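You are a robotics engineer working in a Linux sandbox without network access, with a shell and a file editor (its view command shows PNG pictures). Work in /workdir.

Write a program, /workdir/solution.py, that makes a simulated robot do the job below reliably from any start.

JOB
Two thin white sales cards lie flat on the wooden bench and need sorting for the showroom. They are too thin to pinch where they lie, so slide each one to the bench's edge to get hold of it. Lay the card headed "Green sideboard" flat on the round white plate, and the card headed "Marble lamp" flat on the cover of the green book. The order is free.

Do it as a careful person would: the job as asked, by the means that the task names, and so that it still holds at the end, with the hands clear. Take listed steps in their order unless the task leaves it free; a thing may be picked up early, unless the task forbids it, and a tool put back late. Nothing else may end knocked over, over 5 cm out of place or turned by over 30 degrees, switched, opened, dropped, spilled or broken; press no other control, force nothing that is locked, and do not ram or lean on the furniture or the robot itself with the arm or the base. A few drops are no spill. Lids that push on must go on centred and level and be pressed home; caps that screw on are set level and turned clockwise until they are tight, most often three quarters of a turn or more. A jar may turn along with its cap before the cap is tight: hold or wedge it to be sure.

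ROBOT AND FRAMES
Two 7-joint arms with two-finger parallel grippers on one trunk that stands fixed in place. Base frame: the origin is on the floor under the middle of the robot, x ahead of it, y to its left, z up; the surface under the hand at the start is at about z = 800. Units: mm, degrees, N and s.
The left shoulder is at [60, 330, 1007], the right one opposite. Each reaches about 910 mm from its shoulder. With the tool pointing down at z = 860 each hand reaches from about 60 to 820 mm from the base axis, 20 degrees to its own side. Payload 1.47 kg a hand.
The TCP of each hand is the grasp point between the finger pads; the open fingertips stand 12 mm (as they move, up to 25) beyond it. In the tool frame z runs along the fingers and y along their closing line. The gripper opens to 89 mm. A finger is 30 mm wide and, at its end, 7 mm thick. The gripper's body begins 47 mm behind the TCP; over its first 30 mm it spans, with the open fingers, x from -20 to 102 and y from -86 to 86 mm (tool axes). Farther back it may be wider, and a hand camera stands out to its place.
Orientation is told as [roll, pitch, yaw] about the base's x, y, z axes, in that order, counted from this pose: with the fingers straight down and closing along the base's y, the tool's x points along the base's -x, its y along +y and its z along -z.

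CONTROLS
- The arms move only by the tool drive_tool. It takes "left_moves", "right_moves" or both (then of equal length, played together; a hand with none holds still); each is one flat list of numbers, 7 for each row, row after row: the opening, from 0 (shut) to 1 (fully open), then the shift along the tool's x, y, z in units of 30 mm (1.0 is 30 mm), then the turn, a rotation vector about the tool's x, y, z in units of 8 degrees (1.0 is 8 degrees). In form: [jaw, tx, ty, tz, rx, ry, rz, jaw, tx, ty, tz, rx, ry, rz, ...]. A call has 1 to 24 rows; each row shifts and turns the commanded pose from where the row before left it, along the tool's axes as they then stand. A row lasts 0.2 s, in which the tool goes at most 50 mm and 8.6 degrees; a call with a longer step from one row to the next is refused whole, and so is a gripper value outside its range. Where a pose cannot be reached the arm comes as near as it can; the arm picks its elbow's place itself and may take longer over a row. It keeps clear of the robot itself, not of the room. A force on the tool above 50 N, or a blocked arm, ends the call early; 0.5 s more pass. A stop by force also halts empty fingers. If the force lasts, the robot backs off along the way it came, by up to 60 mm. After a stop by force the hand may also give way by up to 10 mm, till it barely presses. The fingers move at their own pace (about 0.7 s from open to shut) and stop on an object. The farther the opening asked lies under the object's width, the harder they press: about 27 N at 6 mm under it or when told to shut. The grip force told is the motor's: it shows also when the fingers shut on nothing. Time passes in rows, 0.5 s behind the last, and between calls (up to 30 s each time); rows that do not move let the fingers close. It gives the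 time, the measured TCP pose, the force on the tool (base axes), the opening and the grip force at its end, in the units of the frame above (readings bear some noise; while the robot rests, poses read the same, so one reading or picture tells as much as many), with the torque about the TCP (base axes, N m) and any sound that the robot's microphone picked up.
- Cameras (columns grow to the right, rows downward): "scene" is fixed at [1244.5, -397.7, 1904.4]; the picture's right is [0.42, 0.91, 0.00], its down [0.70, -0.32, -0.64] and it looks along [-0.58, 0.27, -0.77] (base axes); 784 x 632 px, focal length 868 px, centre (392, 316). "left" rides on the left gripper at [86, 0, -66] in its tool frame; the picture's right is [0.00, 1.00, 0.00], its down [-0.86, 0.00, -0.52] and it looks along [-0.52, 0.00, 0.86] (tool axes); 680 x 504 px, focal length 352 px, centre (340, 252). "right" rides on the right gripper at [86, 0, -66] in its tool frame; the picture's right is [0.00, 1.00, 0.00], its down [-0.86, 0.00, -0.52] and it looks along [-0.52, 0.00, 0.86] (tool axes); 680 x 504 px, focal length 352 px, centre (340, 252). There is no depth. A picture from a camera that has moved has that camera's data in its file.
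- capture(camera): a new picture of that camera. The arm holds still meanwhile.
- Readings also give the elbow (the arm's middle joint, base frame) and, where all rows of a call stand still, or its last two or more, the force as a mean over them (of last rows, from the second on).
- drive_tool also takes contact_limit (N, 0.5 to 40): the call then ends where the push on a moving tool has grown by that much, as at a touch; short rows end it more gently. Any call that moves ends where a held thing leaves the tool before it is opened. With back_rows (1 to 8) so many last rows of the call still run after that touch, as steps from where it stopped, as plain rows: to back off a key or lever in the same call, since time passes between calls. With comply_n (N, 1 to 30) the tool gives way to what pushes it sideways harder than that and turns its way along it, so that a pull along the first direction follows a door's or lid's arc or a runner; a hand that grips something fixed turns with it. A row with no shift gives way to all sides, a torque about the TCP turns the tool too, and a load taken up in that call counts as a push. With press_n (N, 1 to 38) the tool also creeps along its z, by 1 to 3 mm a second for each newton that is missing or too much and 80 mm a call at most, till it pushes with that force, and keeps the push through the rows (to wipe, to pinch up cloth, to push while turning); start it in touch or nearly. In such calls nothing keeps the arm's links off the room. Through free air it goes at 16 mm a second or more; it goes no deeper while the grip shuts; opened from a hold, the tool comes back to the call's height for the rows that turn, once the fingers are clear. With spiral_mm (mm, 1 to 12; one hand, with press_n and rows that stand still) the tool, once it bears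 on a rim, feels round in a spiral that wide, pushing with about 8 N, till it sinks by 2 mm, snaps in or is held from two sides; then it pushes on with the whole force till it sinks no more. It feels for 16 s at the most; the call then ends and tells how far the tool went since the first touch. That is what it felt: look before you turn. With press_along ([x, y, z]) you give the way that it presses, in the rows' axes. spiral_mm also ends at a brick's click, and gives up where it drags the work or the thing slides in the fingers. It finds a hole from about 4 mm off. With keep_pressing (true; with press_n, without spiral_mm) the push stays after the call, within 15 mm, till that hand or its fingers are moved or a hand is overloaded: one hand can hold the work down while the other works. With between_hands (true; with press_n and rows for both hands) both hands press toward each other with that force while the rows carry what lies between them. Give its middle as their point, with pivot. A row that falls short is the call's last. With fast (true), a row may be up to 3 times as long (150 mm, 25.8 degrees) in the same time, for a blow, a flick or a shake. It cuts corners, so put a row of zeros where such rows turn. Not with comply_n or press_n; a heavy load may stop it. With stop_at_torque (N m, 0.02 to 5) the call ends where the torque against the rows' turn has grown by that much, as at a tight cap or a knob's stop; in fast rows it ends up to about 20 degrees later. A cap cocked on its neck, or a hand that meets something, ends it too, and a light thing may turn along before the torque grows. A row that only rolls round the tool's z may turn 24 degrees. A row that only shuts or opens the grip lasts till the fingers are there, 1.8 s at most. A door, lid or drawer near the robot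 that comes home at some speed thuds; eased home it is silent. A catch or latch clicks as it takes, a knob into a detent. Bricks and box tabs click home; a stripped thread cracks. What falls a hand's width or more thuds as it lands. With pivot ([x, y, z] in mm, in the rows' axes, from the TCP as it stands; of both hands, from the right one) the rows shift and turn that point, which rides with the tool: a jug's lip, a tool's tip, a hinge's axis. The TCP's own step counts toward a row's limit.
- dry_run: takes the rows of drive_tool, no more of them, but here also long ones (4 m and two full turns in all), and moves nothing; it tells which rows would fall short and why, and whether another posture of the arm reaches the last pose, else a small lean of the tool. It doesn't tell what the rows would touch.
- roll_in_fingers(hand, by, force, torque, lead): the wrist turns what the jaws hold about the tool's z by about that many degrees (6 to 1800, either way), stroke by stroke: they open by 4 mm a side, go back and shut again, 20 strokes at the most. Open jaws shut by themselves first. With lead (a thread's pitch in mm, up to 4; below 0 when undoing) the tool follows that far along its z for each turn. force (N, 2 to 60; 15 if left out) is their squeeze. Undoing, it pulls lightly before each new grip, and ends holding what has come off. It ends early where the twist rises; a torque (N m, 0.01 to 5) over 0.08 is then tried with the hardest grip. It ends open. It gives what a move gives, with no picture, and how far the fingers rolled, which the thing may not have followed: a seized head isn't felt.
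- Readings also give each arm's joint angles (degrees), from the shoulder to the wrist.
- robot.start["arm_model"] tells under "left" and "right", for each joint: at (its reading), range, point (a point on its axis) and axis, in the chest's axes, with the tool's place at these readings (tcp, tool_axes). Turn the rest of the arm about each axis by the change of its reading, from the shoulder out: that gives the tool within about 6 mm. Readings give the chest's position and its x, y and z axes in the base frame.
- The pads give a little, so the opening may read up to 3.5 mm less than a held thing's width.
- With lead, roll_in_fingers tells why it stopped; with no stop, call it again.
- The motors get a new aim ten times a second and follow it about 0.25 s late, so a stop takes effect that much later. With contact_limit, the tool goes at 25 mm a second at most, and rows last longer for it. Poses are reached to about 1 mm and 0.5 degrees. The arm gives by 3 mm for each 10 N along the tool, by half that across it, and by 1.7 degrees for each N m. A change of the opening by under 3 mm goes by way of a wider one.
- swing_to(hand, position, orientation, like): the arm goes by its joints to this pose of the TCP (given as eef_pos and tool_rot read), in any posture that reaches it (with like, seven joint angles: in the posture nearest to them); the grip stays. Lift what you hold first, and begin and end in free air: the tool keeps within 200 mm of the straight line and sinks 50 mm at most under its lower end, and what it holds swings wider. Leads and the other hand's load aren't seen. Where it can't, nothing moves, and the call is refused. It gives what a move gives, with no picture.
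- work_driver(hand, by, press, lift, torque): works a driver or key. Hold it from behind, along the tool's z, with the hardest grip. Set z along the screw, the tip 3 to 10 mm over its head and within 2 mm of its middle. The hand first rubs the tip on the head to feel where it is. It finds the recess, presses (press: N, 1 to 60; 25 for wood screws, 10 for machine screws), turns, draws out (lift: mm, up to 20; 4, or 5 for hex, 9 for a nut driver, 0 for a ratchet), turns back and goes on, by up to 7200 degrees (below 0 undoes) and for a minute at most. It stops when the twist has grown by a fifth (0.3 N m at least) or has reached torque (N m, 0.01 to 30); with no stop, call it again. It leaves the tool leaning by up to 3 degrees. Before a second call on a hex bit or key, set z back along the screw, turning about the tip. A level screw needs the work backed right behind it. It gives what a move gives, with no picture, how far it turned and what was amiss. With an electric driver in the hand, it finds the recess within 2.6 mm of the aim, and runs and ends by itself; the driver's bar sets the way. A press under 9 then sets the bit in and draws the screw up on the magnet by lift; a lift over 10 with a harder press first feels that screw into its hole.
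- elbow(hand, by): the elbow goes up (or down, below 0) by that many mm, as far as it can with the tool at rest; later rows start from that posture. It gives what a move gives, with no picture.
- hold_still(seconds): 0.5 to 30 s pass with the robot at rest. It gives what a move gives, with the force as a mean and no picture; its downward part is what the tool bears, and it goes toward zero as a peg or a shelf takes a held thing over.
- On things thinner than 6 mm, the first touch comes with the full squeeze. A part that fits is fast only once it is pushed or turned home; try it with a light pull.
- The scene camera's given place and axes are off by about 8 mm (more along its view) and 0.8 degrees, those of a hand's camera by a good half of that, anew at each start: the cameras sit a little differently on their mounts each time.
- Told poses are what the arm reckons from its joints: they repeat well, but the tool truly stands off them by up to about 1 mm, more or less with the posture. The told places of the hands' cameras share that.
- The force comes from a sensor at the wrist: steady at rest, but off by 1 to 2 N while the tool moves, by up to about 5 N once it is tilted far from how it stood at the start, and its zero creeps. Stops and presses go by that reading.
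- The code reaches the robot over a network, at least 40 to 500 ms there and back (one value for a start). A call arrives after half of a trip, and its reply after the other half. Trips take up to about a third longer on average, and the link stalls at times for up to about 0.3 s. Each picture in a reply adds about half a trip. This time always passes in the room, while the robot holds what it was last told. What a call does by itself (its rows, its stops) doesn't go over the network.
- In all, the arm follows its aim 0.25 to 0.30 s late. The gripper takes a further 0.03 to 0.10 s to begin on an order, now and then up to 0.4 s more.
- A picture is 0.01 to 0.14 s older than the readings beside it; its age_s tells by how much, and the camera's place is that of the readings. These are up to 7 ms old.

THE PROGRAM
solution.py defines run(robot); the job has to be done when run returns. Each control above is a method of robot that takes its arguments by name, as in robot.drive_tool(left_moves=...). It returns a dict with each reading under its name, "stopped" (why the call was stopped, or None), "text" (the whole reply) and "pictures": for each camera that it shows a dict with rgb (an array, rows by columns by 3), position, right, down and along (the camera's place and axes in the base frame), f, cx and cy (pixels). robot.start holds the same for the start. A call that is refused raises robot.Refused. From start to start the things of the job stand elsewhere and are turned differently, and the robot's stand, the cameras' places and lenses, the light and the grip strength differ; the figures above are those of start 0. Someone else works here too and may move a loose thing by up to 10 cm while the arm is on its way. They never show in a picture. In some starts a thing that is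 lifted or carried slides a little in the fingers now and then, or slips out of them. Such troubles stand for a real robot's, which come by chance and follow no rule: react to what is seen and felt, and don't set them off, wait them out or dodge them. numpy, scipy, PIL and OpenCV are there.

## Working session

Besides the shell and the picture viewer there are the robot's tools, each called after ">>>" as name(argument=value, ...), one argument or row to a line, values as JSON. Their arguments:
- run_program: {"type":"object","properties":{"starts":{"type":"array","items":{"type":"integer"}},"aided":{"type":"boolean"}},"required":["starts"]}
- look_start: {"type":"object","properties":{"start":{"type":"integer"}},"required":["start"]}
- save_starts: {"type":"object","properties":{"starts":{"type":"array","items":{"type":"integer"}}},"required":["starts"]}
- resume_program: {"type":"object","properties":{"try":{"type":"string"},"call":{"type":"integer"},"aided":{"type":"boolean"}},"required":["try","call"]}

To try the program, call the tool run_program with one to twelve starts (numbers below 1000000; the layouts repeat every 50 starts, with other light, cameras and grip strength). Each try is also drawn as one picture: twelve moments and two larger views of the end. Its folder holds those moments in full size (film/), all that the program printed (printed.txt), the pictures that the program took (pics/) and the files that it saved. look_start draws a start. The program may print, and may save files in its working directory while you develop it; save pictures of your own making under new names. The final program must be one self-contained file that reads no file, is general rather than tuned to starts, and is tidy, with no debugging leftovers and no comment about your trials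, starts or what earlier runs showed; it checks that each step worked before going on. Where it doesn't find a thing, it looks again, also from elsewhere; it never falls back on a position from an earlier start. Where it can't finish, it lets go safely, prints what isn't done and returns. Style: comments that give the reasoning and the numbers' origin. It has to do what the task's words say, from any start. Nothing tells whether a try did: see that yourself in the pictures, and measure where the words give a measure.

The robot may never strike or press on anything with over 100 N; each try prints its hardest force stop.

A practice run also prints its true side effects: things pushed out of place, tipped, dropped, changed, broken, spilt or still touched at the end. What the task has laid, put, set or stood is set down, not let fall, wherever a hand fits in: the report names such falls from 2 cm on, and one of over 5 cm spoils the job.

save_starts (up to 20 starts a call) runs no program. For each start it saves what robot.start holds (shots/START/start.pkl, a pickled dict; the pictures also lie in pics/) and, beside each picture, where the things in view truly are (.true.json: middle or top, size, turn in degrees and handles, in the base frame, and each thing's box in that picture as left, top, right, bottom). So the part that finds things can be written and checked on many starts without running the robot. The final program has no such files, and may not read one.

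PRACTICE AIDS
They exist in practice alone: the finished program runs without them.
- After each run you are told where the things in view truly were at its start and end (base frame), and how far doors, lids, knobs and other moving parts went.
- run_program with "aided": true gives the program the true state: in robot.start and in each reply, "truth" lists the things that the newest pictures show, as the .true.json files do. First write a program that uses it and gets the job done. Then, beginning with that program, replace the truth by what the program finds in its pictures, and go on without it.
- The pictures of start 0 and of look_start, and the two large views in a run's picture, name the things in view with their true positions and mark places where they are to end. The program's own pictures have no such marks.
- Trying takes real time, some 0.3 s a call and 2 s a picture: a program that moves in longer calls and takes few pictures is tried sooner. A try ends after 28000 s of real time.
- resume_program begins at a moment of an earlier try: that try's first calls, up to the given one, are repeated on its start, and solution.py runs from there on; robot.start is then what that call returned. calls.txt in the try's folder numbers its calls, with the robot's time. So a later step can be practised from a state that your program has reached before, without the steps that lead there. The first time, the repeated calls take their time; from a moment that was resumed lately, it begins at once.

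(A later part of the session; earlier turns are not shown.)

```bash
cd /workdir && ls && ls dev && cat dev/build.sh && wc -l dev/p_*.py && cat dev/p_head.py
```

```text
dev
pics
runs
shots
solution.py
start0
a.jpg
bands.pkl
build.sh
e1.py
e2.py
e3.py
e4.py
e5.py
e6.py
e7.py
ed.py
geo.py
k2.py
kin.py
lib0.py
m1.jpg
m2.jpg
m_G.png
m_M.png
mont.py
off.sh
old1
p_dbg.py
p_head.py
p_job.py
p_move.py
p_see.py
rep.py
rp.py
sheet.py
story.py
summ.py
t_b2.py
t_b3.py
t_b4.py
t_bands.py
t_edge.py
t_layers.py
t_one.py
t_plate.py
t_rest.py
t_see.py
x_drop.py
x_off.py
#!/bin/bash
# build.sh [dbg [extra]] : assemble solution.py
cd /workdir; cat dev/p_head.py dev/p_see.py dev/p_move.py dev/p_job.py > solution.py
[ -n "$1" ] && cat dev/p_dbg.py >> solution.py
[ -n "$2" ] && cat dev/$2 >> solution.py
python3 -c "import ast;ast.parse(open('solution.py').read())"
   53 dev/p_dbg.py
   91 dev/p_head.py
  594 dev/p_job.py
  154 dev/p_move.py
  293 dev/p_see.py
 1185 total
"""Sort two sales cards: slide each to the bench's edge, pinch it there and lay it on its place.

For each card:
  1. The shut fingertips press on it and drag it till about 30 mm of it stand out over the edge.
  2. The hand turns nearly level, feels for the bench's front with its lower finger and pinches the card.
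  3. The other hand's camera watches from above (a hand's own camera sees a held card edge-on) and
     measures the card in the fingers and the plate or book under it.
  4. The card's far end is set down first; the near end then slides down the lower finger.
After each card, and after any trouble, everything is looked for anew and the next step chosen from that.

Units: mm, degrees, N; base frame unless said otherwise.
"""
from collections import namedtuple
from itertools import cycle

import cv2
import numpy as np
from scipy.optimize import least_squares
from scipy.spatial.transform import Rotation

JOBS = {"Green sideboard": "plate", "Marble lamp": "book"}

# The things' sizes, measured in the pictures.
BENCH_Z = 800.0                      # as the task gives it; refined by sight and by touch
EDGE_RADIUS = 6.0                    # the rounding between the bench's top and its front
CARD = np.array([63.5, 38.0])        # half sizes: a 5 x 3 inch card
CARD_BORDER = CARD - 3.8             # the dark line printed round its face
HEADING_FROM_MIDDLE = 26.1           # a heading stands this far toward one long side, centred
HEADING = {"Green sideboard": (42.6, 4.0), "Marble lamp": (37.2, 5.7)}  # half sizes of its print
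BOOK = np.array([100.0, 70.0])       # half sizes of the cover
PLATE_RADIUS = 99.0
TOP = {"book": 28.0, "plate": 20.0}  # the cover and the rim over the bench
REST = {"book": 28.0, "plate": 9.5}  # a laid card over the bench; on the plate its corners lie on the slope

UP = np.array([0.0, 0.0, 1.0])

# A place and three axes (the columns). A card's axes: along its length, across it, out of its face.
Pose = namedtuple("Pose", "at axes")


class Trouble(Exception):
    """A step did not work; the hands withdraw and everything is looked for again."""


def turn(rotation_vector):
    return Rotation.from_rotvec(rotation_vector, degrees=True).as_matrix()


def heading_to(yaw):
    """The level unit vector at this angle from the base's x."""
    return turn(UP * yaw)[:, 0]


def yaw_of(vector):
    return float(np.degrees(np.arctan2(vector[1], vector[0])))


def tilt_of(pose):
    return float(np.degrees(np.arccos(min(1.0, abs(pose.axes[2, 2])))))


def level(vector):
    return np.array([vector[0], vector[1], 0.0])


def apart(a, b):
    """The distance between two places as seen from above."""
    return float(np.hypot(a[0] - b[0], a[1] - b[1]))


def place(pose, points):
    """Points given in a pose's own plane, in the base frame."""
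    return pose.at + points @ pose.axes[:, :2].T


def rectangle(half, spacing):
    """Points along a rectangle's sides, clear of its corners, and their outward normals."""
    points, normals = [], []
    for normal in np.array([(1.0, 0.0), (0.0, 1.0), (-1.0, 0.0), (0.0, -1.0)]):
        along = np.array([-normal[1], normal[0]])
        reach = abs(along @ half) - 3
        for step in np.linspace(-reach, reach, int(2 * reach / spacing) + 1):
            points.append(normal * half + along * step)
            normals.append(normal)
    return np.array(points), np.array(normals)


def corners(pose, half=CARD):
    return place(pose, half * np.array([(1, 1), (-1, 1), (-1, -1), (1, -1)]))
```

```bash
cd /workdir && cat dev/p_see.py
```

```text
# ---------------------------------------------------------------- seeing

ROUND = np.array([heading_to(angle)[:2] for angle in range(0, 360, 3)])
OUTLINES = {"card": rectangle(CARD_BORDER, 2.0), "book": rectangle(BOOK, 4.0),
            "plate": (ROUND * PLATE_RADIUS, ROUND)}

# A fitted outline: its pose, the share of it that was seen, and where (pixels; indices into the outline).
Fit = namedtuple("Fit", "pose seen pixels index")


def tones(rgb):
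    """Per pixel, in logarithms: red over blue, green over both, brightness.

    A colour cast only adds a constant to these and shade only changes the last."""
    r, g, b = cv2.split(np.log(cv2.GaussianBlur(rgb.astype(np.float32), (0, 0), 0.8) + 4))
    return np.dstack([r - b, g - (r + b) / 2, (r + g + b) / 3])


def wood_tone(rgb):
    """The bench's tones, from a picture in which it makes up most of the brighter half."""
    values = tones(rgb).reshape(-1, 3)
    return np.median(values[values[:, 2] > np.median(values[:, 2])], axis=0)


def ramp(value, zero, one):
    return np.clip((value - zero) / (one - zero), 0, 1).astype(np.float32)


class View:
    """A picture from a hand's camera, sorted into wood, white and green."""

    def __init__(self, picture, wood, mount):
        self.focal, self.centre = picture["f"], np.array([picture["cx"], picture["cy"]])
        self.told = Pose(np.array(picture["position"], float),
                         np.column_stack([picture["right"], picture["down"], picture["along"]]))
        self.mount = mount
        self.grey = picture["rgb"].astype(np.float32).mean(axis=2)
        # Against the bench, white measures (-0.36, -0.06, +0.3) and the book's cloth (-0.27, +0.03, -0.35);
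        # the bench itself stays within 0.07 in the first and falls to -0.6 in shade. The limits lie between.
        warmth, greenness, light = cv2.split(tones(picture["rgb"]) - wood.astype(np.float32))
        self.wood = ramp(warmth, -0.24, -0.08) * ramp(light, -1.1, -0.8)
        self.white = ramp(warmth, -0.12, -0.24) * ramp(greenness, 0.0, -0.03) * ramp(light, -0.7, -0.4)
        self.green = ramp(warmth, -0.08, -0.2) * ramp(greenness, -0.035, -0.005) * ramp(light, -1.2, -0.9)

    def camera(self, mount=None):
        """Where the camera is: as told, put right by its mount's error (a shift and a turn in its own axes)."""
        mount = self.mount if mount is None else mount
        return Pose(self.told.at + self.told.axes @ mount[:3], self.told.axes @ turn(mount[3:]))

    def pixels(self, points):
        camera = self.camera()
        local = (points - camera.at) @ camera.axes
        return self.centre + self.focal * local[..., :2] / np.maximum(local[..., 2:], 1.0)

    def on_plane(self, pixels, pose, mount=None):
        """Where the rays through these pixels meet a pose's plane, in that plane's own coordinates."""
        camera = self.camera(mount)
        rays = np.column_stack([(pixels - self.centre) / self.focal, np.ones(len(pixels))])
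        rays = rays @ camera.axes.T @ pose.axes
        eye = (camera.at - pose.at) @ pose.axes
        return eye[:2] - rays[:, :2] * eye[2] / rays[:, 2:]

    def sample(self, layer, pixels):
        """A layer's values at these pixels; 0 outside the picture."""
        return cv2.remap(layer, pixels.astype(np.float32), None, cv2.INTER_LINEAR)

    def smooth_grey(self, point, blur):
        """The grey picture, blurred by so many mm as measured at a point."""
        sigma = blur * self.focal / np.linalg.norm(point - self.camera().at)
        return cv2.GaussianBlur(self.grey, (0, 0), max(sigma, 0.3))


def grid(pose, half, step):
    """A grid on a pose's plane: its rows follow the pose's second axis, its columns the first."""
    first, second = np.meshgrid(np.arange(-half[0], half[0], step), np.arange(-half[1], half[1], step))
    return place(pose, np.dstack([first, second]))


def ink_map(grey, size):
    """How much darker than the paper round them the strokes thinner than so many cells are."""
    paper = cv2.morphologyEx(grey, cv2.MORPH_CLOSE, np.ones((size, size), np.uint8))
    return (paper - grey) / (paper + 10)


def propose(view, kind, plane, half, most):
    """The likeliest rough poses of a thing in a plane, by sliding its outline over the rectified picture."""
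    cell = 2.0
    if kind == "card":
        # The printed border shows on any ground, the white plate included. It is a faint line
        # (6 % of contrast with the softest lens), so it is picked out at twice the resolution.
        fine = view.pixels(grid(plane, half, cell / 2))
        paper = cv2.morphologyEx(view.sample(view.white, fine), cv2.MORPH_CLOSE, np.ones((5, 5), np.uint8))
        ink = ramp(ink_map(view.sample(view.smooth_grey(plane.at, 0.4), fine), 5), 0.025, 0.07) * paper
        ink = cv2.GaussianBlur(cv2.dilate(ink, np.ones((3, 3), np.uint8)), (0, 0), 1.2)
        layers = [(ink[::2, ::2], 0.0), ((paper * (1 - ink))[::2, ::2], -19.0)]
    else:
        pixels = view.pixels(grid(plane, half, cell))
        # Beside the book's cover the pale edges of its pages may show.
        inside, outside = (view.green, view.wood + view.white) if kind == "book" else (view.white, view.wood)
        layers = [(view.sample(inside, pixels), -6.0), (view.sample(outside, pixels), 7.0)]
    points, normals = OUTLINES[kind]
    radius = int(np.linalg.norm(points, axis=1).max() / cell) + 6
    best = np.zeros(layers[0][0].shape, np.float32)
    best_yaw = np.zeros_like(best)
    for yaw in [0] if kind == "plate" else range(0, 180, 4):
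        score = np.ones_like(best)
        for layer, offset in layers:
            cells = np.rint((points + offset * normals) @ turn(UP * yaw)[:2, :2].T / cell).astype(int) + radius
            stencil = np.zeros((2 * radius + 1, 2 * radius + 1), np.float32)
            np.add.at(stencil, (cells[:, 1], cells[:, 0]), 1 / len(cells))
            score *= cv2.filter2D(layer, -1, stencil, borderType=cv2.BORDER_CONSTANT)
        best_yaw[score > best] = yaw
        best = np.maximum(best, score)
    poses = []
    while len(poses) < most and best.max() > 0.15:  # 0.15: some 40 % of the outline fit both layers
        row, column = np.unravel_index(best.argmax(), best.shape)
        at = place(plane, np.array([column, row]) * cell - half)
        poses.append(Pose(at, plane.axes @ turn(UP * best_yaw[row, column])))
        cv2.circle(best, (int(column), int(row)), 12, 0, -1)
    return poses


def outline(view, kind, pose):
    """A thing's outline in its own plane. Where a side of the book faces the camera, it is that side's foot."""
    points, normals = OUTLINES[kind]
    if kind == "book":
        eye = (view.camera().at - pose.at) @ pose.axes
        facing = ((eye[:2] - points) * normals).sum(axis=1, keepdims=True) > 0
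        points = points + facing * (eye[:2] - points) * TOP["book"] / (eye[2] + TOP["book"])
    return points, normals


def trace(view, kind, pose, reach):
    """Looks across the expected outline, so far to each side, for the true one. Gives pixels and indices."""
    points, normals = outline(view, kind, pose)
    step = 0.25
    gap = int((1.9 if kind == "card" else 3.0) / step)  # the paper beside the line; the two sides of an edge
    offsets = np.arange(-reach - gap * step, reach + (gap + 0.5) * step, step)
    pixels = view.pixels(place(pose, points[:, None] + offsets[None, :, None] * normals[:, None]))
    inner, middle, outer = slice(None, -2 * gap), slice(gap, -gap), slice(2 * gap, None)
    if kind == "card":
        grey = cv2.blur(view.sample(view.smooth_grey(pose.at, 0.25), pixels), (1, 3))  # joins a dotted line
        white = view.sample(view.white, pixels)
        paper = np.minimum(grey[:, inner], grey[:, outer])
        response = (paper - grey[:, middle]) / (paper + 10) * np.minimum(white[:, inner], white[:, outer])
        least = 0.02
    else:
        wood = view.sample(view.wood, pixels)
        inside = view.sample(view.green + view.white if kind == "book" else view.white, pixels)
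        change = cv2.blur(wood, (gap, 1))
        response = np.minimum(inside[:, inner], wood[:, outer]) * (change[:, outer] - change[:, inner])
        response = cv2.blur(response, (2 * gap + 1, 1))
        least = 0.3
    index = np.flatnonzero(response.max(axis=1) > least)
    return pixels[index, response[index].argmax(axis=1) + gap], index


def moved(pose, change):
    """A pose shifted and turned in its own axes."""
    return Pose(pose.at + pose.axes @ change[:3], pose.axes @ turn(change[3:]))


def misfit(view, kind, pose, pixels, index, mount=None):
    """How far traced points lie outside the outline of a thing at this pose."""
    points, normals = outline(view, kind, pose)
    return ((view.on_plane(pixels, pose, mount) - points[index]) * normals[index]).sum(axis=1)


def fit(view, kind, guess):
    """Refines a rough pose. A card may also rise and tilt; the plate and the book stand on the bench."""
    freedom = np.array([30, 30, 8, 4, 4, 20] if kind == "card" else [30, 30, 1, 0.02, 0.02, 20])
    change = np.zeros(6)
    for reach in (5.0, 3.0, 1.5) if kind == "card" else (22.0, 12.0, 6.0, 4.0):
        pixels, index = trace(view, kind, moved(guess, change), reach)
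        if len(index) < 20:
            return Fit(guess, 0.0, pixels, index)
        change = least_squares(
            lambda c: np.r_[misfit(view, kind, moved(guess, c), pixels, index), 0.3 * c / freedom],
            change, loss="cauchy", f_scale=reach / 4, max_nfev=15).x
    pose = moved(guess, change)
    good = abs(misfit(view, kind, pose, pixels, index)) < (0.8 if kind == "card" else 3.0)
    return Fit(pose, good.sum() / len(OUTLINES[kind][0]), pixels[good], index[good])


def detect(view, kind, planes, half, least):
    """The things of a kind near these planes of whose outline at least that share shows, the best seen first."""
    fits = [fit(view, kind, guess) for plane in planes
            for guess in propose(view, kind, plane, np.array(half, float), 4 if kind == "card" else 1)]
    found = []
    for one in sorted(fits, key=lambda f: -f.seen):
        # Two sides of a card and a line of its print also pass for over half of a card, overlapping the true one.
        if one.seen >= least and all(apart(one.pose.at, f.pose.at) > 50 for f in found):
            found.append(one)
    return found


def word_shape(ink):
    """A line of print at a standard size and contrast, less the band of ink that all lines have in common."""
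    line = cv2.GaussianBlur(cv2.resize(ink, (120, 16), interpolation=cv2.INTER_AREA), (0, 0), 1.0)
    line -= line.mean(axis=1, keepdims=True)
    return line / (line.std() + 1e-6)


def typeset(text):
    page = np.zeros((90, 40 * len(text)), np.uint8)
    cv2.putText(page, text, (10, 60), cv2.FONT_HERSHEY_COMPLEX, 1.6, 255, 3)
    left, top, width, height = cv2.boundingRect(page)
    return word_shape(page[top:top + height, left:left + width].astype(np.float32))


def likeness(seen, wanted):
    """How alike two lines of print are, 1 at best; letters may shift a little, as they do between typefaces."""
    cost = ((seen[:, :, None] - wanted[:, None, :]) ** 2).mean(axis=0)
    size = len(cost)
    total = np.full((size + 1, size + 1), np.inf)
    total[0, 0] = 0
    for i in range(size):
        for j in range(max(0, i - 5), min(size, i + 6)):
            total[i + 1, j + 1] = cost[i, j] + min(total[i, j], total[i, j + 1] + 0.3, total[i + 1, j] + 0.3)
    return 1 - total[-1, -1] / size / 2


def read_heading(view, pose):
    """Which of the job's headings the card bears, or None where neither stands out."""
    grey, cell, margin = view.smooth_grey(pose.at, 0.2), 0.4, 5

    def score(name, end_up):
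        axes = pose.axes @ turn(UP * end_up)
        box = grid(Pose(pose.at + axes[:, 1] * HEADING_FROM_MIDDLE, axes), np.add(HEADING[name], margin * cell), cell)
        ink = ink_map(view.sample(grey, view.pixels(box))[::-1], 15)
        return likeness(word_shape(ink[margin:-margin, margin:-margin]), typeset(name))

    # The right words score about 0.85, or 0.5 with a third of them hidden or in glare; the wrong ones under 0.4.
    (second, _), (first, name) = sorted((max(score(name, 0), score(name, 180)), name) for name in JOBS)
    return name if first > max(0.48, second + 0.15) else None


def find_edge(view, around, half):
    """The bench's front edge as a pose (first axis into the bench, second along the edge), or None.

    It is the straight line at which the wood begins as seen from the robot. The camera has to be over
    the bench; from farther back the wood would begin at the lower side of the bench's front."""
    points = grid(around, half, 0.5)[::6]
    pixels = view.pixels(points)
    wood = cv2.erode((view.sample(view.wood, pixels) > 0.5).astype(np.uint8), np.ones((1, 9), np.uint8), anchor=(0, 0))
    shown = view.sample(np.ones_like(view.wood), pixels) > 0.99
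    rows, first = np.arange(len(points)), wood.argmax(axis=1)
    usable = (first > 16) & shown[rows, first - 16] & (view.sample(view.white, pixels)[rows, first - 6] < 0.5)
    x, y = points[rows, first][usable, :2].T
    if len(x) < 20:
        return None
    # Of the lines within 10 degrees of the base's y, the one with the most points; fingers give slanted ones.
    slopes = np.tan(np.radians(np.arange(-10, 10.1, 0.5)))
    offsets = x - slopes[:, None] * y
    near = abs(offsets[:, :, None] - offsets[:, None, :]) < 1.8
    inliers = near[np.unravel_index(near.sum(axis=2).argmax(), offsets.shape)]
    if inliers.sum() < 20 or np.ptp(y[inliers]) < 0.5 * half[1]:
        return None
    slope, offset = np.polyfit(y[inliers], x[inliers], 1)
    middle = y[inliers].mean()
    at, axes = np.array([offset + slope * middle, middle, around.at[2]]), turn(-UP * np.degrees(np.arctan(slope)))
    inside, _, above = (view.camera().at - at) @ axes
    if inside < 0:
        return None
    # The line of sight is a tangent to the rounding: the flatter it is, the farther in the bench seems to end.
    return Pose(at - axes[:, 0] * EDGE_RADIUS * (1 - np.tan(np.arctan2(above, inside) / 2)), axes)


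def solve_mount(sightings):
    """The error of a camera's mount and the card's pose, from (view, fit) pairs of one card lying flat.

    Gives None where the views disagree, as they do when the card was moved between them."""
    card = sightings[0][1].pose
    card = Pose(card.at, turn(UP * yaw_of(card.axes[:, 0])))

    def card_at(unknowns):
        return moved(card, np.r_[unknowns[6:9], 0, 0, unknowns[9]])

    def errors(unknowns):
        # The card looks the same turned end for end, so each fit keeps its own numbering of the outline.
        flat = card_at(unknowns)
        return np.concatenate([
            misfit(view, "card", moved(flat, np.r_[np.zeros(5), 180 * (f.pose.axes[:, 0] @ card.axes[:, 0] < 0)]),
                   f.pixels, f.index, unknowns[:6]) for view, f in sightings])

    # The task gives the size of the error: about 4.5 mm and 0.45 degrees.
    usual = np.array([4.5, 4.5, 4.5, 0.45, 0.45, 0.45])
    unknowns = least_squares(lambda u: np.r_[errors(u), 2 * u[:6] / usual], np.zeros(10)).x
    if np.sqrt(np.mean(errors(unknowns) ** 2)) > 0.8:
        return None
    return unknowns[:6], card_at(unknowns)
```

```bash
cd /workdir && cat dev/p_move.py
```

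```text
# ---------------------------------------------------------------- moving

TIP = 24.7                            # the fingertips beyond the TCP, shut or nearly; felt on the bench
FULL_GAP = 89.0
DRAG_FORCE = 8.0
CAMERA = np.array([86.0, 0.0, -66.0])  # in the tool's axes; it looks 31 degrees toward the fingers
POINTING_DOWN = np.diag([-1.0, 1.0, -1.0])  # the tool's axes at roll, pitch and yaw 0

# The arm keeps its elbow near where it finds it. From this posture (camera on the hand's far side) every
# joint stays well inside its range through dragging, pinching and laying down; it is the same for both arms.
REST_JOINTS = [44.0, -53.0, -29.0, 127.0, -30.0, 83.0, 21.0]


def camera_on_top(pitch, yaw):
    """Tool axes: pointing toward yaw, so far below level, the fingers side by side and the camera above."""
    return turn(UP * yaw) @ turn([0, pitch, 0]) @ np.array([[0.0, 0, 1], [0, -1, 0], [1, 0, 0]])


class Arm:
    """One arm: straight moves, touching, dragging and looking."""

    def __init__(self, robot, name, readings):
        self.robot, self.name, self.readings = robot, name, readings
        self.side = 1 if name == "left" else -1
        self.shoulder = np.array([60.0, 330.0 * self.side, 1007.0])
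        self.gap = FULL_GAP
        self.held = None  # the pose of a pinched card in the tool's axes
        self.wood = wood_tone(robot.start["pictures"][name]["rgb"])
        self.mount = np.zeros(6)
        # High and to its own side, out of the other arm's way.
        self.rest = Pose(np.array([390.0, 380.0 * self.side, 1150.0]), camera_on_top(70, 0))

    @property
    def pose(self):
        angles = self.readings[self.name + "_tool_rot"]
        return Pose(np.array(self.readings[self.name + "_eef_pos"], float),
                    Rotation.from_euler("xyz", angles, degrees=True).as_matrix() @ POINTING_DOWN)

    def bearing(self, point):
        return yaw_of(point - self.shoulder)

    def jaws_level(self, pitch, yaw):
        """Tool axes with one finger above the other and the camera toward the robot's middle."""
        return camera_on_top(pitch, yaw) @ turn(UP * 90 * self.side)

    def face_up(self, axes):
        """With the jaws level: the normal of the pads' plane that points upward."""
        return -self.side * axes[:, 1]

    def rows(self, goals, step, turn_step):
        """drive_tool rows along straight lines from the present pose through the goals."""
        rows, (at, axes) = [], self.pose
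        for goal in goals:
            shift = goal.at - at
            spin = Rotation.from_matrix(axes.T @ goal.axes).as_rotvec(degrees=True)
            count = int(np.ceil(max(np.linalg.norm(shift) / step, np.linalg.norm(spin) / turn_step, 1)))
            for _ in range(count):
                rows.append([self.gap / FULL_GAP, *(shift @ axes / count / 30), *(spin / count / 8)])
                axes = axes @ turn(spin / count)
            at = goal.at
        return rows

    def moves(self, rows):
        return {self.name + "_moves": [float(value) for row in rows for value in row]}

    def drive(self, rows, **options):
        """Plays rows, 24 to a call. Gives why they were stopped, or None."""
        for first in range(0, len(rows), 24):
            reply = self.robot.drive_tool(**self.moves(rows[first:first + 24]), **options)
            self.readings.update(reply)
            if reply["stopped"]:
                return reply["stopped"]
        return None

    def can_reach(self, *goals):
        return "every row is in reach" in self.robot.dry_run(**self.moves(self.rows(goals, 200, 40)[:24]))["text"]

    def move(self, *goals, step=45.0, turn_step=8.0, touch=None):
        """Goes through the goals. With touch (N) it stops at a touch, and tells whether there was one."""
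        options = {"contact_limit": touch} if touch else {}
        stopped = self.drive(self.rows(goals, step, turn_step), **options)
        if stopped and "held thing left" in stopped:
            if self.held:
                self.held = None
                raise Trouble("the card slipped out of the fingers")
            stopped = self.drive(self.rows(goals[-1:], step, turn_step), **options)
        if stopped and touch and "changed by as much as was asked" in stopped:
            return True
        if stopped:
            raise Trouble(f"the {self.name} arm was {stopped}")
        off_turn = Rotation.from_matrix(self.pose.axes.T @ goals[-1].axes).magnitude()
        if np.linalg.norm(self.pose.at - goals[-1].at) > 6 or np.degrees(off_turn) > 4:
            raise Trouble(f"the {self.name} arm fell short of {goals[-1].at.round()}")
        return False

    def lift(self, height):
        """Rises from whatever it touches. After a press the arm springs some mm, so the end is not checked."""
        at, axes = self.pose
        self.drive(self.rows([Pose(at + UP * 12, axes)], 4, 8)
                   + self.rows([Pose(at + UP * max(height - 12, 0), axes)], 30, 8))

    def set_gap(self, gap):
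        self.gap = gap
        return self.drive([[gap / FULL_GAP] + [0.0] * 6] * 3)

    def drag(self, by, force=DRAG_FORCE):
        """With the fingertips on a card, presses and moves by so much. Tells whether it went all the way.

        The card creeps under the fingertips, the more the faster they go: with 8 N at 9 mm/s it lags by 3 %.
        Its friction (4 N) bends the arm back by 3 mm, so the rows go that much farther and return. Should a
        fingertip catch, the limit ends the pull; at this pace the stop's delay adds only 15 N."""
        still = [[0.0] * 7]
        self.drive(still * 6, press_n=force)
        at, axes = self.pose
        rows = self.rows([Pose(at + by + by / np.linalg.norm(by) * 3, axes), Pose(at + by, axes)], 1.8, 8)
        return not self.drive(rows + still, press_n=force, contact_limit=12)

    def park(self):
        """Goes to the rest pose, and back into the rest posture if the elbow has wandered."""
        joints = self.name + "_joint angles"
        if np.linalg.norm(self.pose.at - self.rest.at) > 5:
            self.gap = FULL_GAP
            # At the start the camera is on the near side; the swing below takes it round the way the wrist allows.
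            facing = self.pose.axes[:, 0] @ self.rest.axes[:, 0] > -0.5
            goal = self.rest if facing else Pose(self.rest.at, self.pose.axes)
            # Wherever this ends, it is higher than it began; the swing does the rest.
            self.drive(self.rows([goal], 45, 8))
        if np.abs(np.subtract(self.readings[joints], REST_JOINTS)).max() > 15:
            angles = Rotation.from_matrix(self.rest.axes @ POINTING_DOWN).as_euler("xyz", degrees=True)
            self.readings.update(self.robot.swing_to(
                hand=self.name, position=self.rest.at.tolist(), orientation=angles.tolist(), like=REST_JOINTS))

    def view(self):
        return View(self.robot.capture(camera=self.name)["pictures"][self.name], self.wood, self.mount)

    def vantage(self, point, height, back, yaw):
        """The tool's pose that has the camera so high over a point and so far back from it, facing yaw.

        The point then shows 8 degrees above the picture's middle, clear of the fingers."""
        axes = camera_on_top(np.degrees(np.arctan2(height, back)) - 31 + 8, yaw)
        return Pose(point + UP * height - heading_to(yaw) * back - axes @ CAMERA, axes)

    def go_to_see(self, point, height, back=0.0, yaw=None):
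        """Takes the camera over a point; where that is out of reach, to as near as it gets."""
        yaw = self.bearing(point) if yaw is None else yaw
        for more in (0, 60, -60, 120, -120, 200):
            goal = self.vantage(point, height, back + more, yaw)
            if self.can_reach(goal):
                self.gap = FULL_GAP
                self.move(goal)
                return
        raise Trouble(f"the {self.name} camera cannot get over {point.round()}")
```

```bash
cd /workdir && sed -n 1,330p dev/p_job.py
```

```text
# ---------------------------------------------------------------- the job

CARD_RIM = np.vstack([rectangle(CARD, 4.0)[0], CARD * np.array([(1, 1), (-1, 1), (-1, -1), (1, -1)])])
FINGER_HALF_WIDTH = 15.0
OVERHANG = 30.0      # of the card's middle line: the pads are 38 mm long
STAYS_ON = 14.0      # the card's middle stays this far inside the edge: its rounding and thrice the error of sight
PRESS_BEHIND = 12.0  # the fingertips press this far beyond the card's middle, so they stay over the bench
PINCH_GAP = 22.0     # the opening round a card
PINCH_PITCH = 8.0    # as level as the arm gets over the robot's own stand when the bench is at its nearest
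RAMP_PITCH = 46.0    # steep enough for the card to slide off the pad and the knuckle to clear the plate's rim
KNUCKLE = (42.5, 61.5)  # the gripper's lowest point at that opening: behind and below the TCP; felt on the bench

# Where along the edge a hand can pinch, counted toward its own side, with a cost in mm of dragging. Farther
# out its own shoulder is in the way and in the middle the robot's mast; beyond that it reaches across.
PINCH_SPOTS = [(105, 0), (88, 15), (122, 15), (-90, 300), (-120, 300)]

# Where to look for things whose place is not known: the front of the bench, its back, then in between and aside.
SEARCH_POINTS = [(420, 150), (420, -150), (660, 230), (660, -130), (450, 330), (450, -330), (440, 20),
                 (660, 40), (660, 400), (660, -330), (540, 150), (540, -150)]


def outside_by(kind, pose, points):
    """How far points lie outside a thing, seen from above; below 0 inside it."""
    local = (points - pose.at) @ turn(UP * yaw_of(pose.axes[:, 0]))[:, :2]
    if kind == "plate":
        return np.linalg.norm(local, axis=-1) - PLATE_RADIUS
    beyond = abs(local) - (BOOK if kind == "book" else CARD)
    return np.linalg.norm(np.maximum(beyond, 0), axis=-1) + np.minimum(beyond.max(axis=-1), 0)


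def stands_out(card, direction, width):
    """How far a card reaches from its middle in a direction, within a band so wide to each side."""
    rim = place(card, CARD_RIM) - card.at
    return (rim @ direction)[abs(rim @ np.cross(card.axes[:, 2], direction)) <= width].max()


class Job:
    def __init__(self, robot):
        self.robot = robot
        readings = dict(robot.start)
        self.left, self.right = Arm(robot, "left", readings), Arm(robot, "right", readings)
        self.bench = BENCH_Z
        self.edge = None
        self.things = {}  # poses by heading, "plate" and "book"
        self.calibrated = set()
        self.nudges = dict.fromkeys(JOBS, 0)
        self.attempts = dict.fromkeys(JOBS, 0)
        self.carrying = None  # the heading of the card last taken up
        self.laid = set()     # the headings last seen where they belong

    def other(self, arm):
        return self.right if arm is self.left else self.left

    def arm_for(self, point):
        return self.left if point[1] > 0 else self.right

    def carrier(self, name):
        """The hand that lays a card: each serves the place that lies more to its side."""
        between = (self.things["plate"].at[1] + self.things["book"].at[1]) / 2
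        return self.left if self.things[JOBS[name]].at[1] > between else self.right

    def plane(self, point, height):
        return Pose(np.array([point[0], point[1], self.bench + height]), np.eye(3))

    # ------------------------------------------------------------ finding things

    def look(self, point, height, arm=None, back=40.0, yaw=None):
        """A picture from above a point of the bench, with the other hand out of the way."""
        arm = arm or self.arm_for(point)
        self.other(arm).park()
        arm.go_to_see(self.plane(point, 0).at, height, back, yaw)
        return arm.view()

    def lying_cards(self, view, point, half):
        """The cards round a point, on the bench or on something, by heading (None: could not be read)."""
        # On the plate one end of a card's border may be lost in the slope, which leaves three quarters of it.
        fits = detect(view, "card", [self.plane(point, 3), self.plane(point, 22)], (half, half), 0.6)
        return {read_heading(view, f.pose): f for f in reversed(fits)}

    def leaning_cards(self, view, point):
        """The same for cards that lean steeply on the plate's rim or on a side of the book near a point."""
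        planes = []
        for kind in TOP.keys() & self.things.keys():
            thing = self.things[kind]
            for spot, normal in zip(*(every[::15] for every in OUTLINES[kind])):
                if apart(place(thing, spot), point) < 140:
                    hinge = np.cross(UP, thing.axes[:, :2] @ normal)
                    planes += [Pose(place(thing, spot), turn(hinge * tilt)) for tilt in (22, 33, 44)]
        return {read_heading(view, f.pose): f for f in reversed(detect(view, "card", planes, (120, 120), 0.6))}

    def find_place(self, view, kind, point, half, least):
        fits = detect(view, kind, [self.plane(point, TOP[kind])], (half, half), least)
        return fits[0].pose if fits else None

    def survey(self):
        """Looks for everything anew: where it was last seen, then at card-like glimpses, then all over.

        A card that is not found is left out, so that the other one can still be done."""
        wanted = [*sorted(JOBS, key=lambda name: name != self.carrying), *TOP]
        last_seen, found, glimpses = dict(self.things), {}, []
        search = list(SEARCH_POINTS)
        backs = cycle((40, -50, 130))  # a lamp's glare on a card moves off it with the camera
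        for _ in range(len(search) + 10):
            missing = [name for name in wanted if name not in found]
            if not missing and self.edge:
                break
            hint = next((name for name in missing if name in last_seen), None)
            if hint:
                point, height, back = last_seen.pop(hint).at, 320, 40
            elif glimpses and any(name in JOBS for name in missing):
                point, height, back = glimpses.pop(), 240, next(backs)
            elif search:
                point, height, back = search.pop(0), 340, 40
            else:
                break
            view = self.look(point, height, back=back, yaw=0)
            cards = self.lying_cards(view, point, 330)
            if self.carrying in missing and self.carrying not in cards:
                cards.update(self.leaning_cards(view, point))
            for name, card in cards.items():
                # A card that is partly hidden at the picture's margin gets a look of its own.
                if name and (card.seen > 0.8 or apart(card.pose.at, point) < 60):
                    found.setdefault(name, card.pose)
                elif name not in found and all(apart(card.pose.at, found[key].at) > 40 for key in JOBS if key in found):
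                    glimpses.append(card.pose.at)
            for kind in TOP:
                pose = None if kind in found else self.find_place(view, kind, point, 330, 0.75)
                if pose:
                    found[kind] = pose
            self.edge = self.edge or find_edge(view, self.plane((point[0] - 80, point[1]), 0), (160, 280))
        lost = [kind for kind in TOP if kind not in found] + ["bench's edge"] * (not self.edge)
        self.things = {**self.things, **found} if lost else found
        if lost:
            raise Trouble("not found: the " + ", the ".join(lost))

    def calibrate(self, arm, cards):
        """Measures how a camera sits on its mount, from the nearest of these cards seen from three directions."""
        point = min(cards, key=lambda card: apart(card.at, arm.shoulder)).at
        sightings = []
        for height, back, swing in ((330, 40, 0), (200, -100, 40), (200, -100, -40)):
            view = self.look(point, height, arm, back, arm.bearing(point) + swing)
            fits = detect(view, "card", [self.plane(point, 0)], (110, 110), 0.8)
            if not fits:
                raise Trouble("a card is no longer where it was")
            sightings.append((view, fits[0]))
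        solved = solve_mount(sightings)
        if not solved:
            raise Trouble("three views of a card disagree")
        arm.mount, card = solved
        self.bench, self.edge = float(card.at[2]), None
        self.calibrated.add(arm)

    # ------------------------------------------------------------ judging

    def room(self, name, points, kinds=None):
        """How far points are from the things other than the named card."""
        return np.min([outside_by(kind, pose, points) for kind, pose in self.things.items()
                       if kind != name and (kinds is None or kind in kinds)], axis=0)

    def lies_on_bench(self, name):
        card = self.things[name]
        # A corner can lie under the plate's rim; a card that leans on the plate or the book tilts by over 8 degrees.
        return tilt_of(card) < 5 and self.room(name, card.at, TOP) > 0

    def is_laid(self, name):
        """Whether a card lies flat in the middle of its plate or book."""
        card, kind = self.things[name], JOBS[name]
        off = apart(card.at, self.things[kind].at)
        over = outside_by(kind, self.things[kind], corners(card)).max()
        # 12 mm off its middle, the plate's slope tilts a card by 4 degrees. Across the book a card barely fits.
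        centred = off < 12 if kind == "plate" else over < -1 or off < 5
        return tilt_of(card) < 8 and (centred or self.nudges[name] >= 2 and over < 8)

    # ------------------------------------------------------------ sliding

    def on_edge(self, y):
        sideways = self.edge.axes[:, 1]
        return self.edge.at + sideways * (y - self.edge.at[1]) / sideways[1]

    def brink(self, card, along):
        """Where a card's middle has to be for the pinch, at this y on the edge."""
        inward = self.edge.axes[:, 0]
        return self.on_edge(along) + inward * max(STAYS_ON, stands_out(card, -inward, 2.5) - OVERHANG)

    def route(self, name):
        """The cheapest way for a card to the edge, straight or by one bend, that touches nothing on the bench.

        Gives (cost, bends, y on the edge), or None."""
        card = self.things[name]
        rim = (np.vstack([place(card, CARD_RIM[::3]), corners(card)]) - card.at) * [1, 1, 0]
        needed = min(12.0, self.room(name, card.at + rim).min() - 1)

        def free(start, end):
            way = np.linspace(start, end, int(apart(start, end) / 8) + 2)
            return self.room(name, way[:, None] + rim).min() >= needed

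        bends = [self.edge.at + self.edge.axes @ (inward, y - self.edge.at[1], 0)
                 for inward in range(40, 330, 30) for y in range(-450, 451, 30)]
        options = []
        for spot, cost in PINCH_SPOTS:
            along = spot * self.carrier(name).side
            end = self.brink(card, along)
            if self.room(name, end + rim).min() >= 10:
                options.append((cost + apart(card.at, end), [], along, end))
                options += [(cost + 30 + apart(card.at, b) + apart(b, end), [b], along, end) for b in bends]
        for cost, way, along, end in sorted(options, key=lambda option: option[0]):
            stops = [card.at, *way, end]
            if all(free(a, b) for a, b in zip(stops, stops[1:])):
                return cost, way, along
        return None

    def come_over(self, name):
        """Brings the nearer hand over a card and makes sure that it is still there. Gives that hand."""
        planned = self.things[name]
        arm = self.arm_for(planned.at)
        fits = detect(self.look(planned.at, 220, arm, 0, 0), "card", [planned], (100, 100), 0.55)
        if not fits or apart(fits[0].pose.at, planned.at) > 10:
            raise Trouble(f'"{name}" is not where it was')
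        self.things[name] = fits[0].pose
        return arm

    def far_in(self, point):
        """Whether a hand's camera, standing out 100 mm, would come near the tall things at the bench's back."""
        return (point - self.edge.at) @ self.edge.axes[:, 0] > 280

    def press_on(self, arm, card, offset, axes):
        """Sets the shut fingertips on a card, beside its middle by an offset."""
        spot = card.at + offset
        spot[2] -= offset @ card.axes[:, 2] / card.axes[2, 2]
        above = np.array([spot[0], spot[1], max(spot[2] + 15, self.bench + TOP["book"] + 12) + TIP])
        if arm.pose.at[2] < above[2] - 3:
            arm.lift(above[2] - arm.pose.at[2])
        arm.gap = 0.0
        arm.move(Pose(above, axes))
        if not arm.move(Pose(spot + UP * (TIP - 10), axes), step=5, touch=3):
            raise Trouble("the fingertips found no card under them")
        if abs(arm.pose.at[2] - TIP - spot[2]) > 8:
            raise Trouble("the fingertips met something other than the card")

    def slide(self, name, stops, offset):
        """Drags a card through the stops, each a function from its pose to (where to, whether it is there).

        Between the pulls the dragging hand's own camera checks where the card has got to."""
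        arm = self.come_over(name)
        card = self.things[name]
        # The camera looks back at the edge, or from the side where there is no room for it.
        axes = camera_on_top(90, -80 * arm.side if self.far_in(card.at) else 0)
        self.press_on(arm, card, offset, axes)
        for _ in range(24):
            view = arm.view()
            fits = detect(view, "card", [card], (110, 110), 0.45)
            if not fits or apart(fits[0].pose.at, card.at) > 22:
                raise Trouble(f'"{name}" is not under the fingertips')
            self.things[name] = card = fits[0].pose
            near_edge = self.on_edge(card.at[1])
            if apart(card.at, near_edge) < 70:
                # Seen in the same picture as the card, the edge shares any error with it.
                edge = find_edge(view, Pose(near_edge, self.edge.axes), (16, 130))
                if edge and abs((edge.at - near_edge) @ self.edge.axes[:, 0]) < 5:
                    self.edge = Pose(edge.at, self.edge.axes)
            while stops and stops[0](card)[1]:
                stops = stops[1:]
            if not stops:
                arm.lift(95)
                return
            if apart(arm.pose.at, card.at + offset) > 9:
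                self.press_on(arm, card, offset, axes)
                continue
            pull = level(stops[0](card)[0] - card.at)
            start = arm.pose.at
            unhindered = arm.drag(pull * min(1.0, 80 / np.linalg.norm(pull)))
            card = Pose(card.at + level(arm.pose.at - start), card.axes)
            if not unhindered:
                self.press_on(arm, card, offset, axes)
        raise Trouble(f'"{name}" does not follow the fingertips')

    def slide_to_edge(self, name, bends, along):
        def at_brink(card):
            goal = self.brink(card, along)
            across, aside, _ = (goal - card.at) @ self.edge.axes
            return goal, -4 < across < 2 and abs(aside) < 9

        # A line fitted elsewhere may be several mm off here, so the edge is measured where the card will cross it.
        spot = self.on_edge(along)
        view = self.look(spot + self.edge.axes[:, 0] * 50, 280, self.arm_for(self.things[name].at), 0, 0)
        edge = find_edge(view, Pose(spot, self.edge.axes), (30, 220))
        if not edge:
            raise Trouble("the bench's edge cannot be made out")
        self.edge = edge
        stops = [lambda card, bend=bend: (bend, apart(card.at, bend) < 8) for bend in bends]
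        self.slide(name, stops + [at_brink], self.edge.axes[:, 0] * PRESS_BEHIND)

    def slide_to(self, name, goal, within):
        self.slide(name, [lambda card: (goal, apart(card.at, goal) < within)], np.zeros(3))

    def push(self, name, kind):
        """Pushes a card that leans on the book or the plate's rim down its own slope, by its raised end.

        Pressing would wedge it: on 15 degrees or more the fingertips only slide down its face."""
        arm = self.come_over(name)
        card, thing = self.things[name], self.things[kind]
        down = heading_to(yaw_of(card.axes[:, 2]))
        # The shut fingers are 14 mm thick; they come down 8 mm behind the card and pass 2.5 mm over the thing.
        start = card.at - down * (stands_out(card, -down, FINGER_HALF_WIDTH + 5) + 15)
        line = np.linspace(start, card.at, 80)
        end = line[abs(outside_by(kind, thing, line)).argmin()]
        start[2] = end[2] = self.bench + TOP[kind] + 2.5 + TIP
        # Their flat side leads, with the camera toward the bench's back only if there is room for it.
        yaws = [(yaw_of(down) + 180 + quarter) % 360 - 180 for quarter in (-90, 90)]
        yaws = [yaw for yaw in yaws if abs(yaw) > 60 or not self.far_in(start)]
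        axes = camera_on_top(90, min(yaws, key=lambda yaw: abs(yaw + 30 * arm.side)))
        above = Pose(np.append(start[:2], corners(card)[:, 2].max() + 15 + TIP), axes)
        arm.gap = 0.0
        arm.move(above)
        if arm.move(Pose(start, axes), Pose(end, axes), step=5, touch=3):
            raise Trouble(f'the fingertips met something on their way to push "{name}"')
        if outside_by(kind, thing, card.at) > 0:
            # The last few mm, too low to be pushed, are dragged off. Right over its support the card is not
            # wedged, and half the usual force does not tip the plate.
            arm.move(Pose(end - UP * 6, axes), step=2, touch=2)
            arm.drag(down * 35, DRAG_FORCE / 2)
        arm.lift(95)

    def free_place(self, name, near, axes):
        """The place on the front of the bench nearest to a point at which a card so turned has room."""
        rim = CARD_RIM @ axes[:, :2].T * [1, 1, 0]
        places = [self.edge.at + self.edge.axes @ (inward, y - self.edge.at[1], 0)
                  for inward in range(90, 330, 20) for y in range(-300, 401, 20)]
        return min(places, key=lambda p: apart(p, near) + 1000 * max(0.0, 20 - self.room(name, p + rim).min()))
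```

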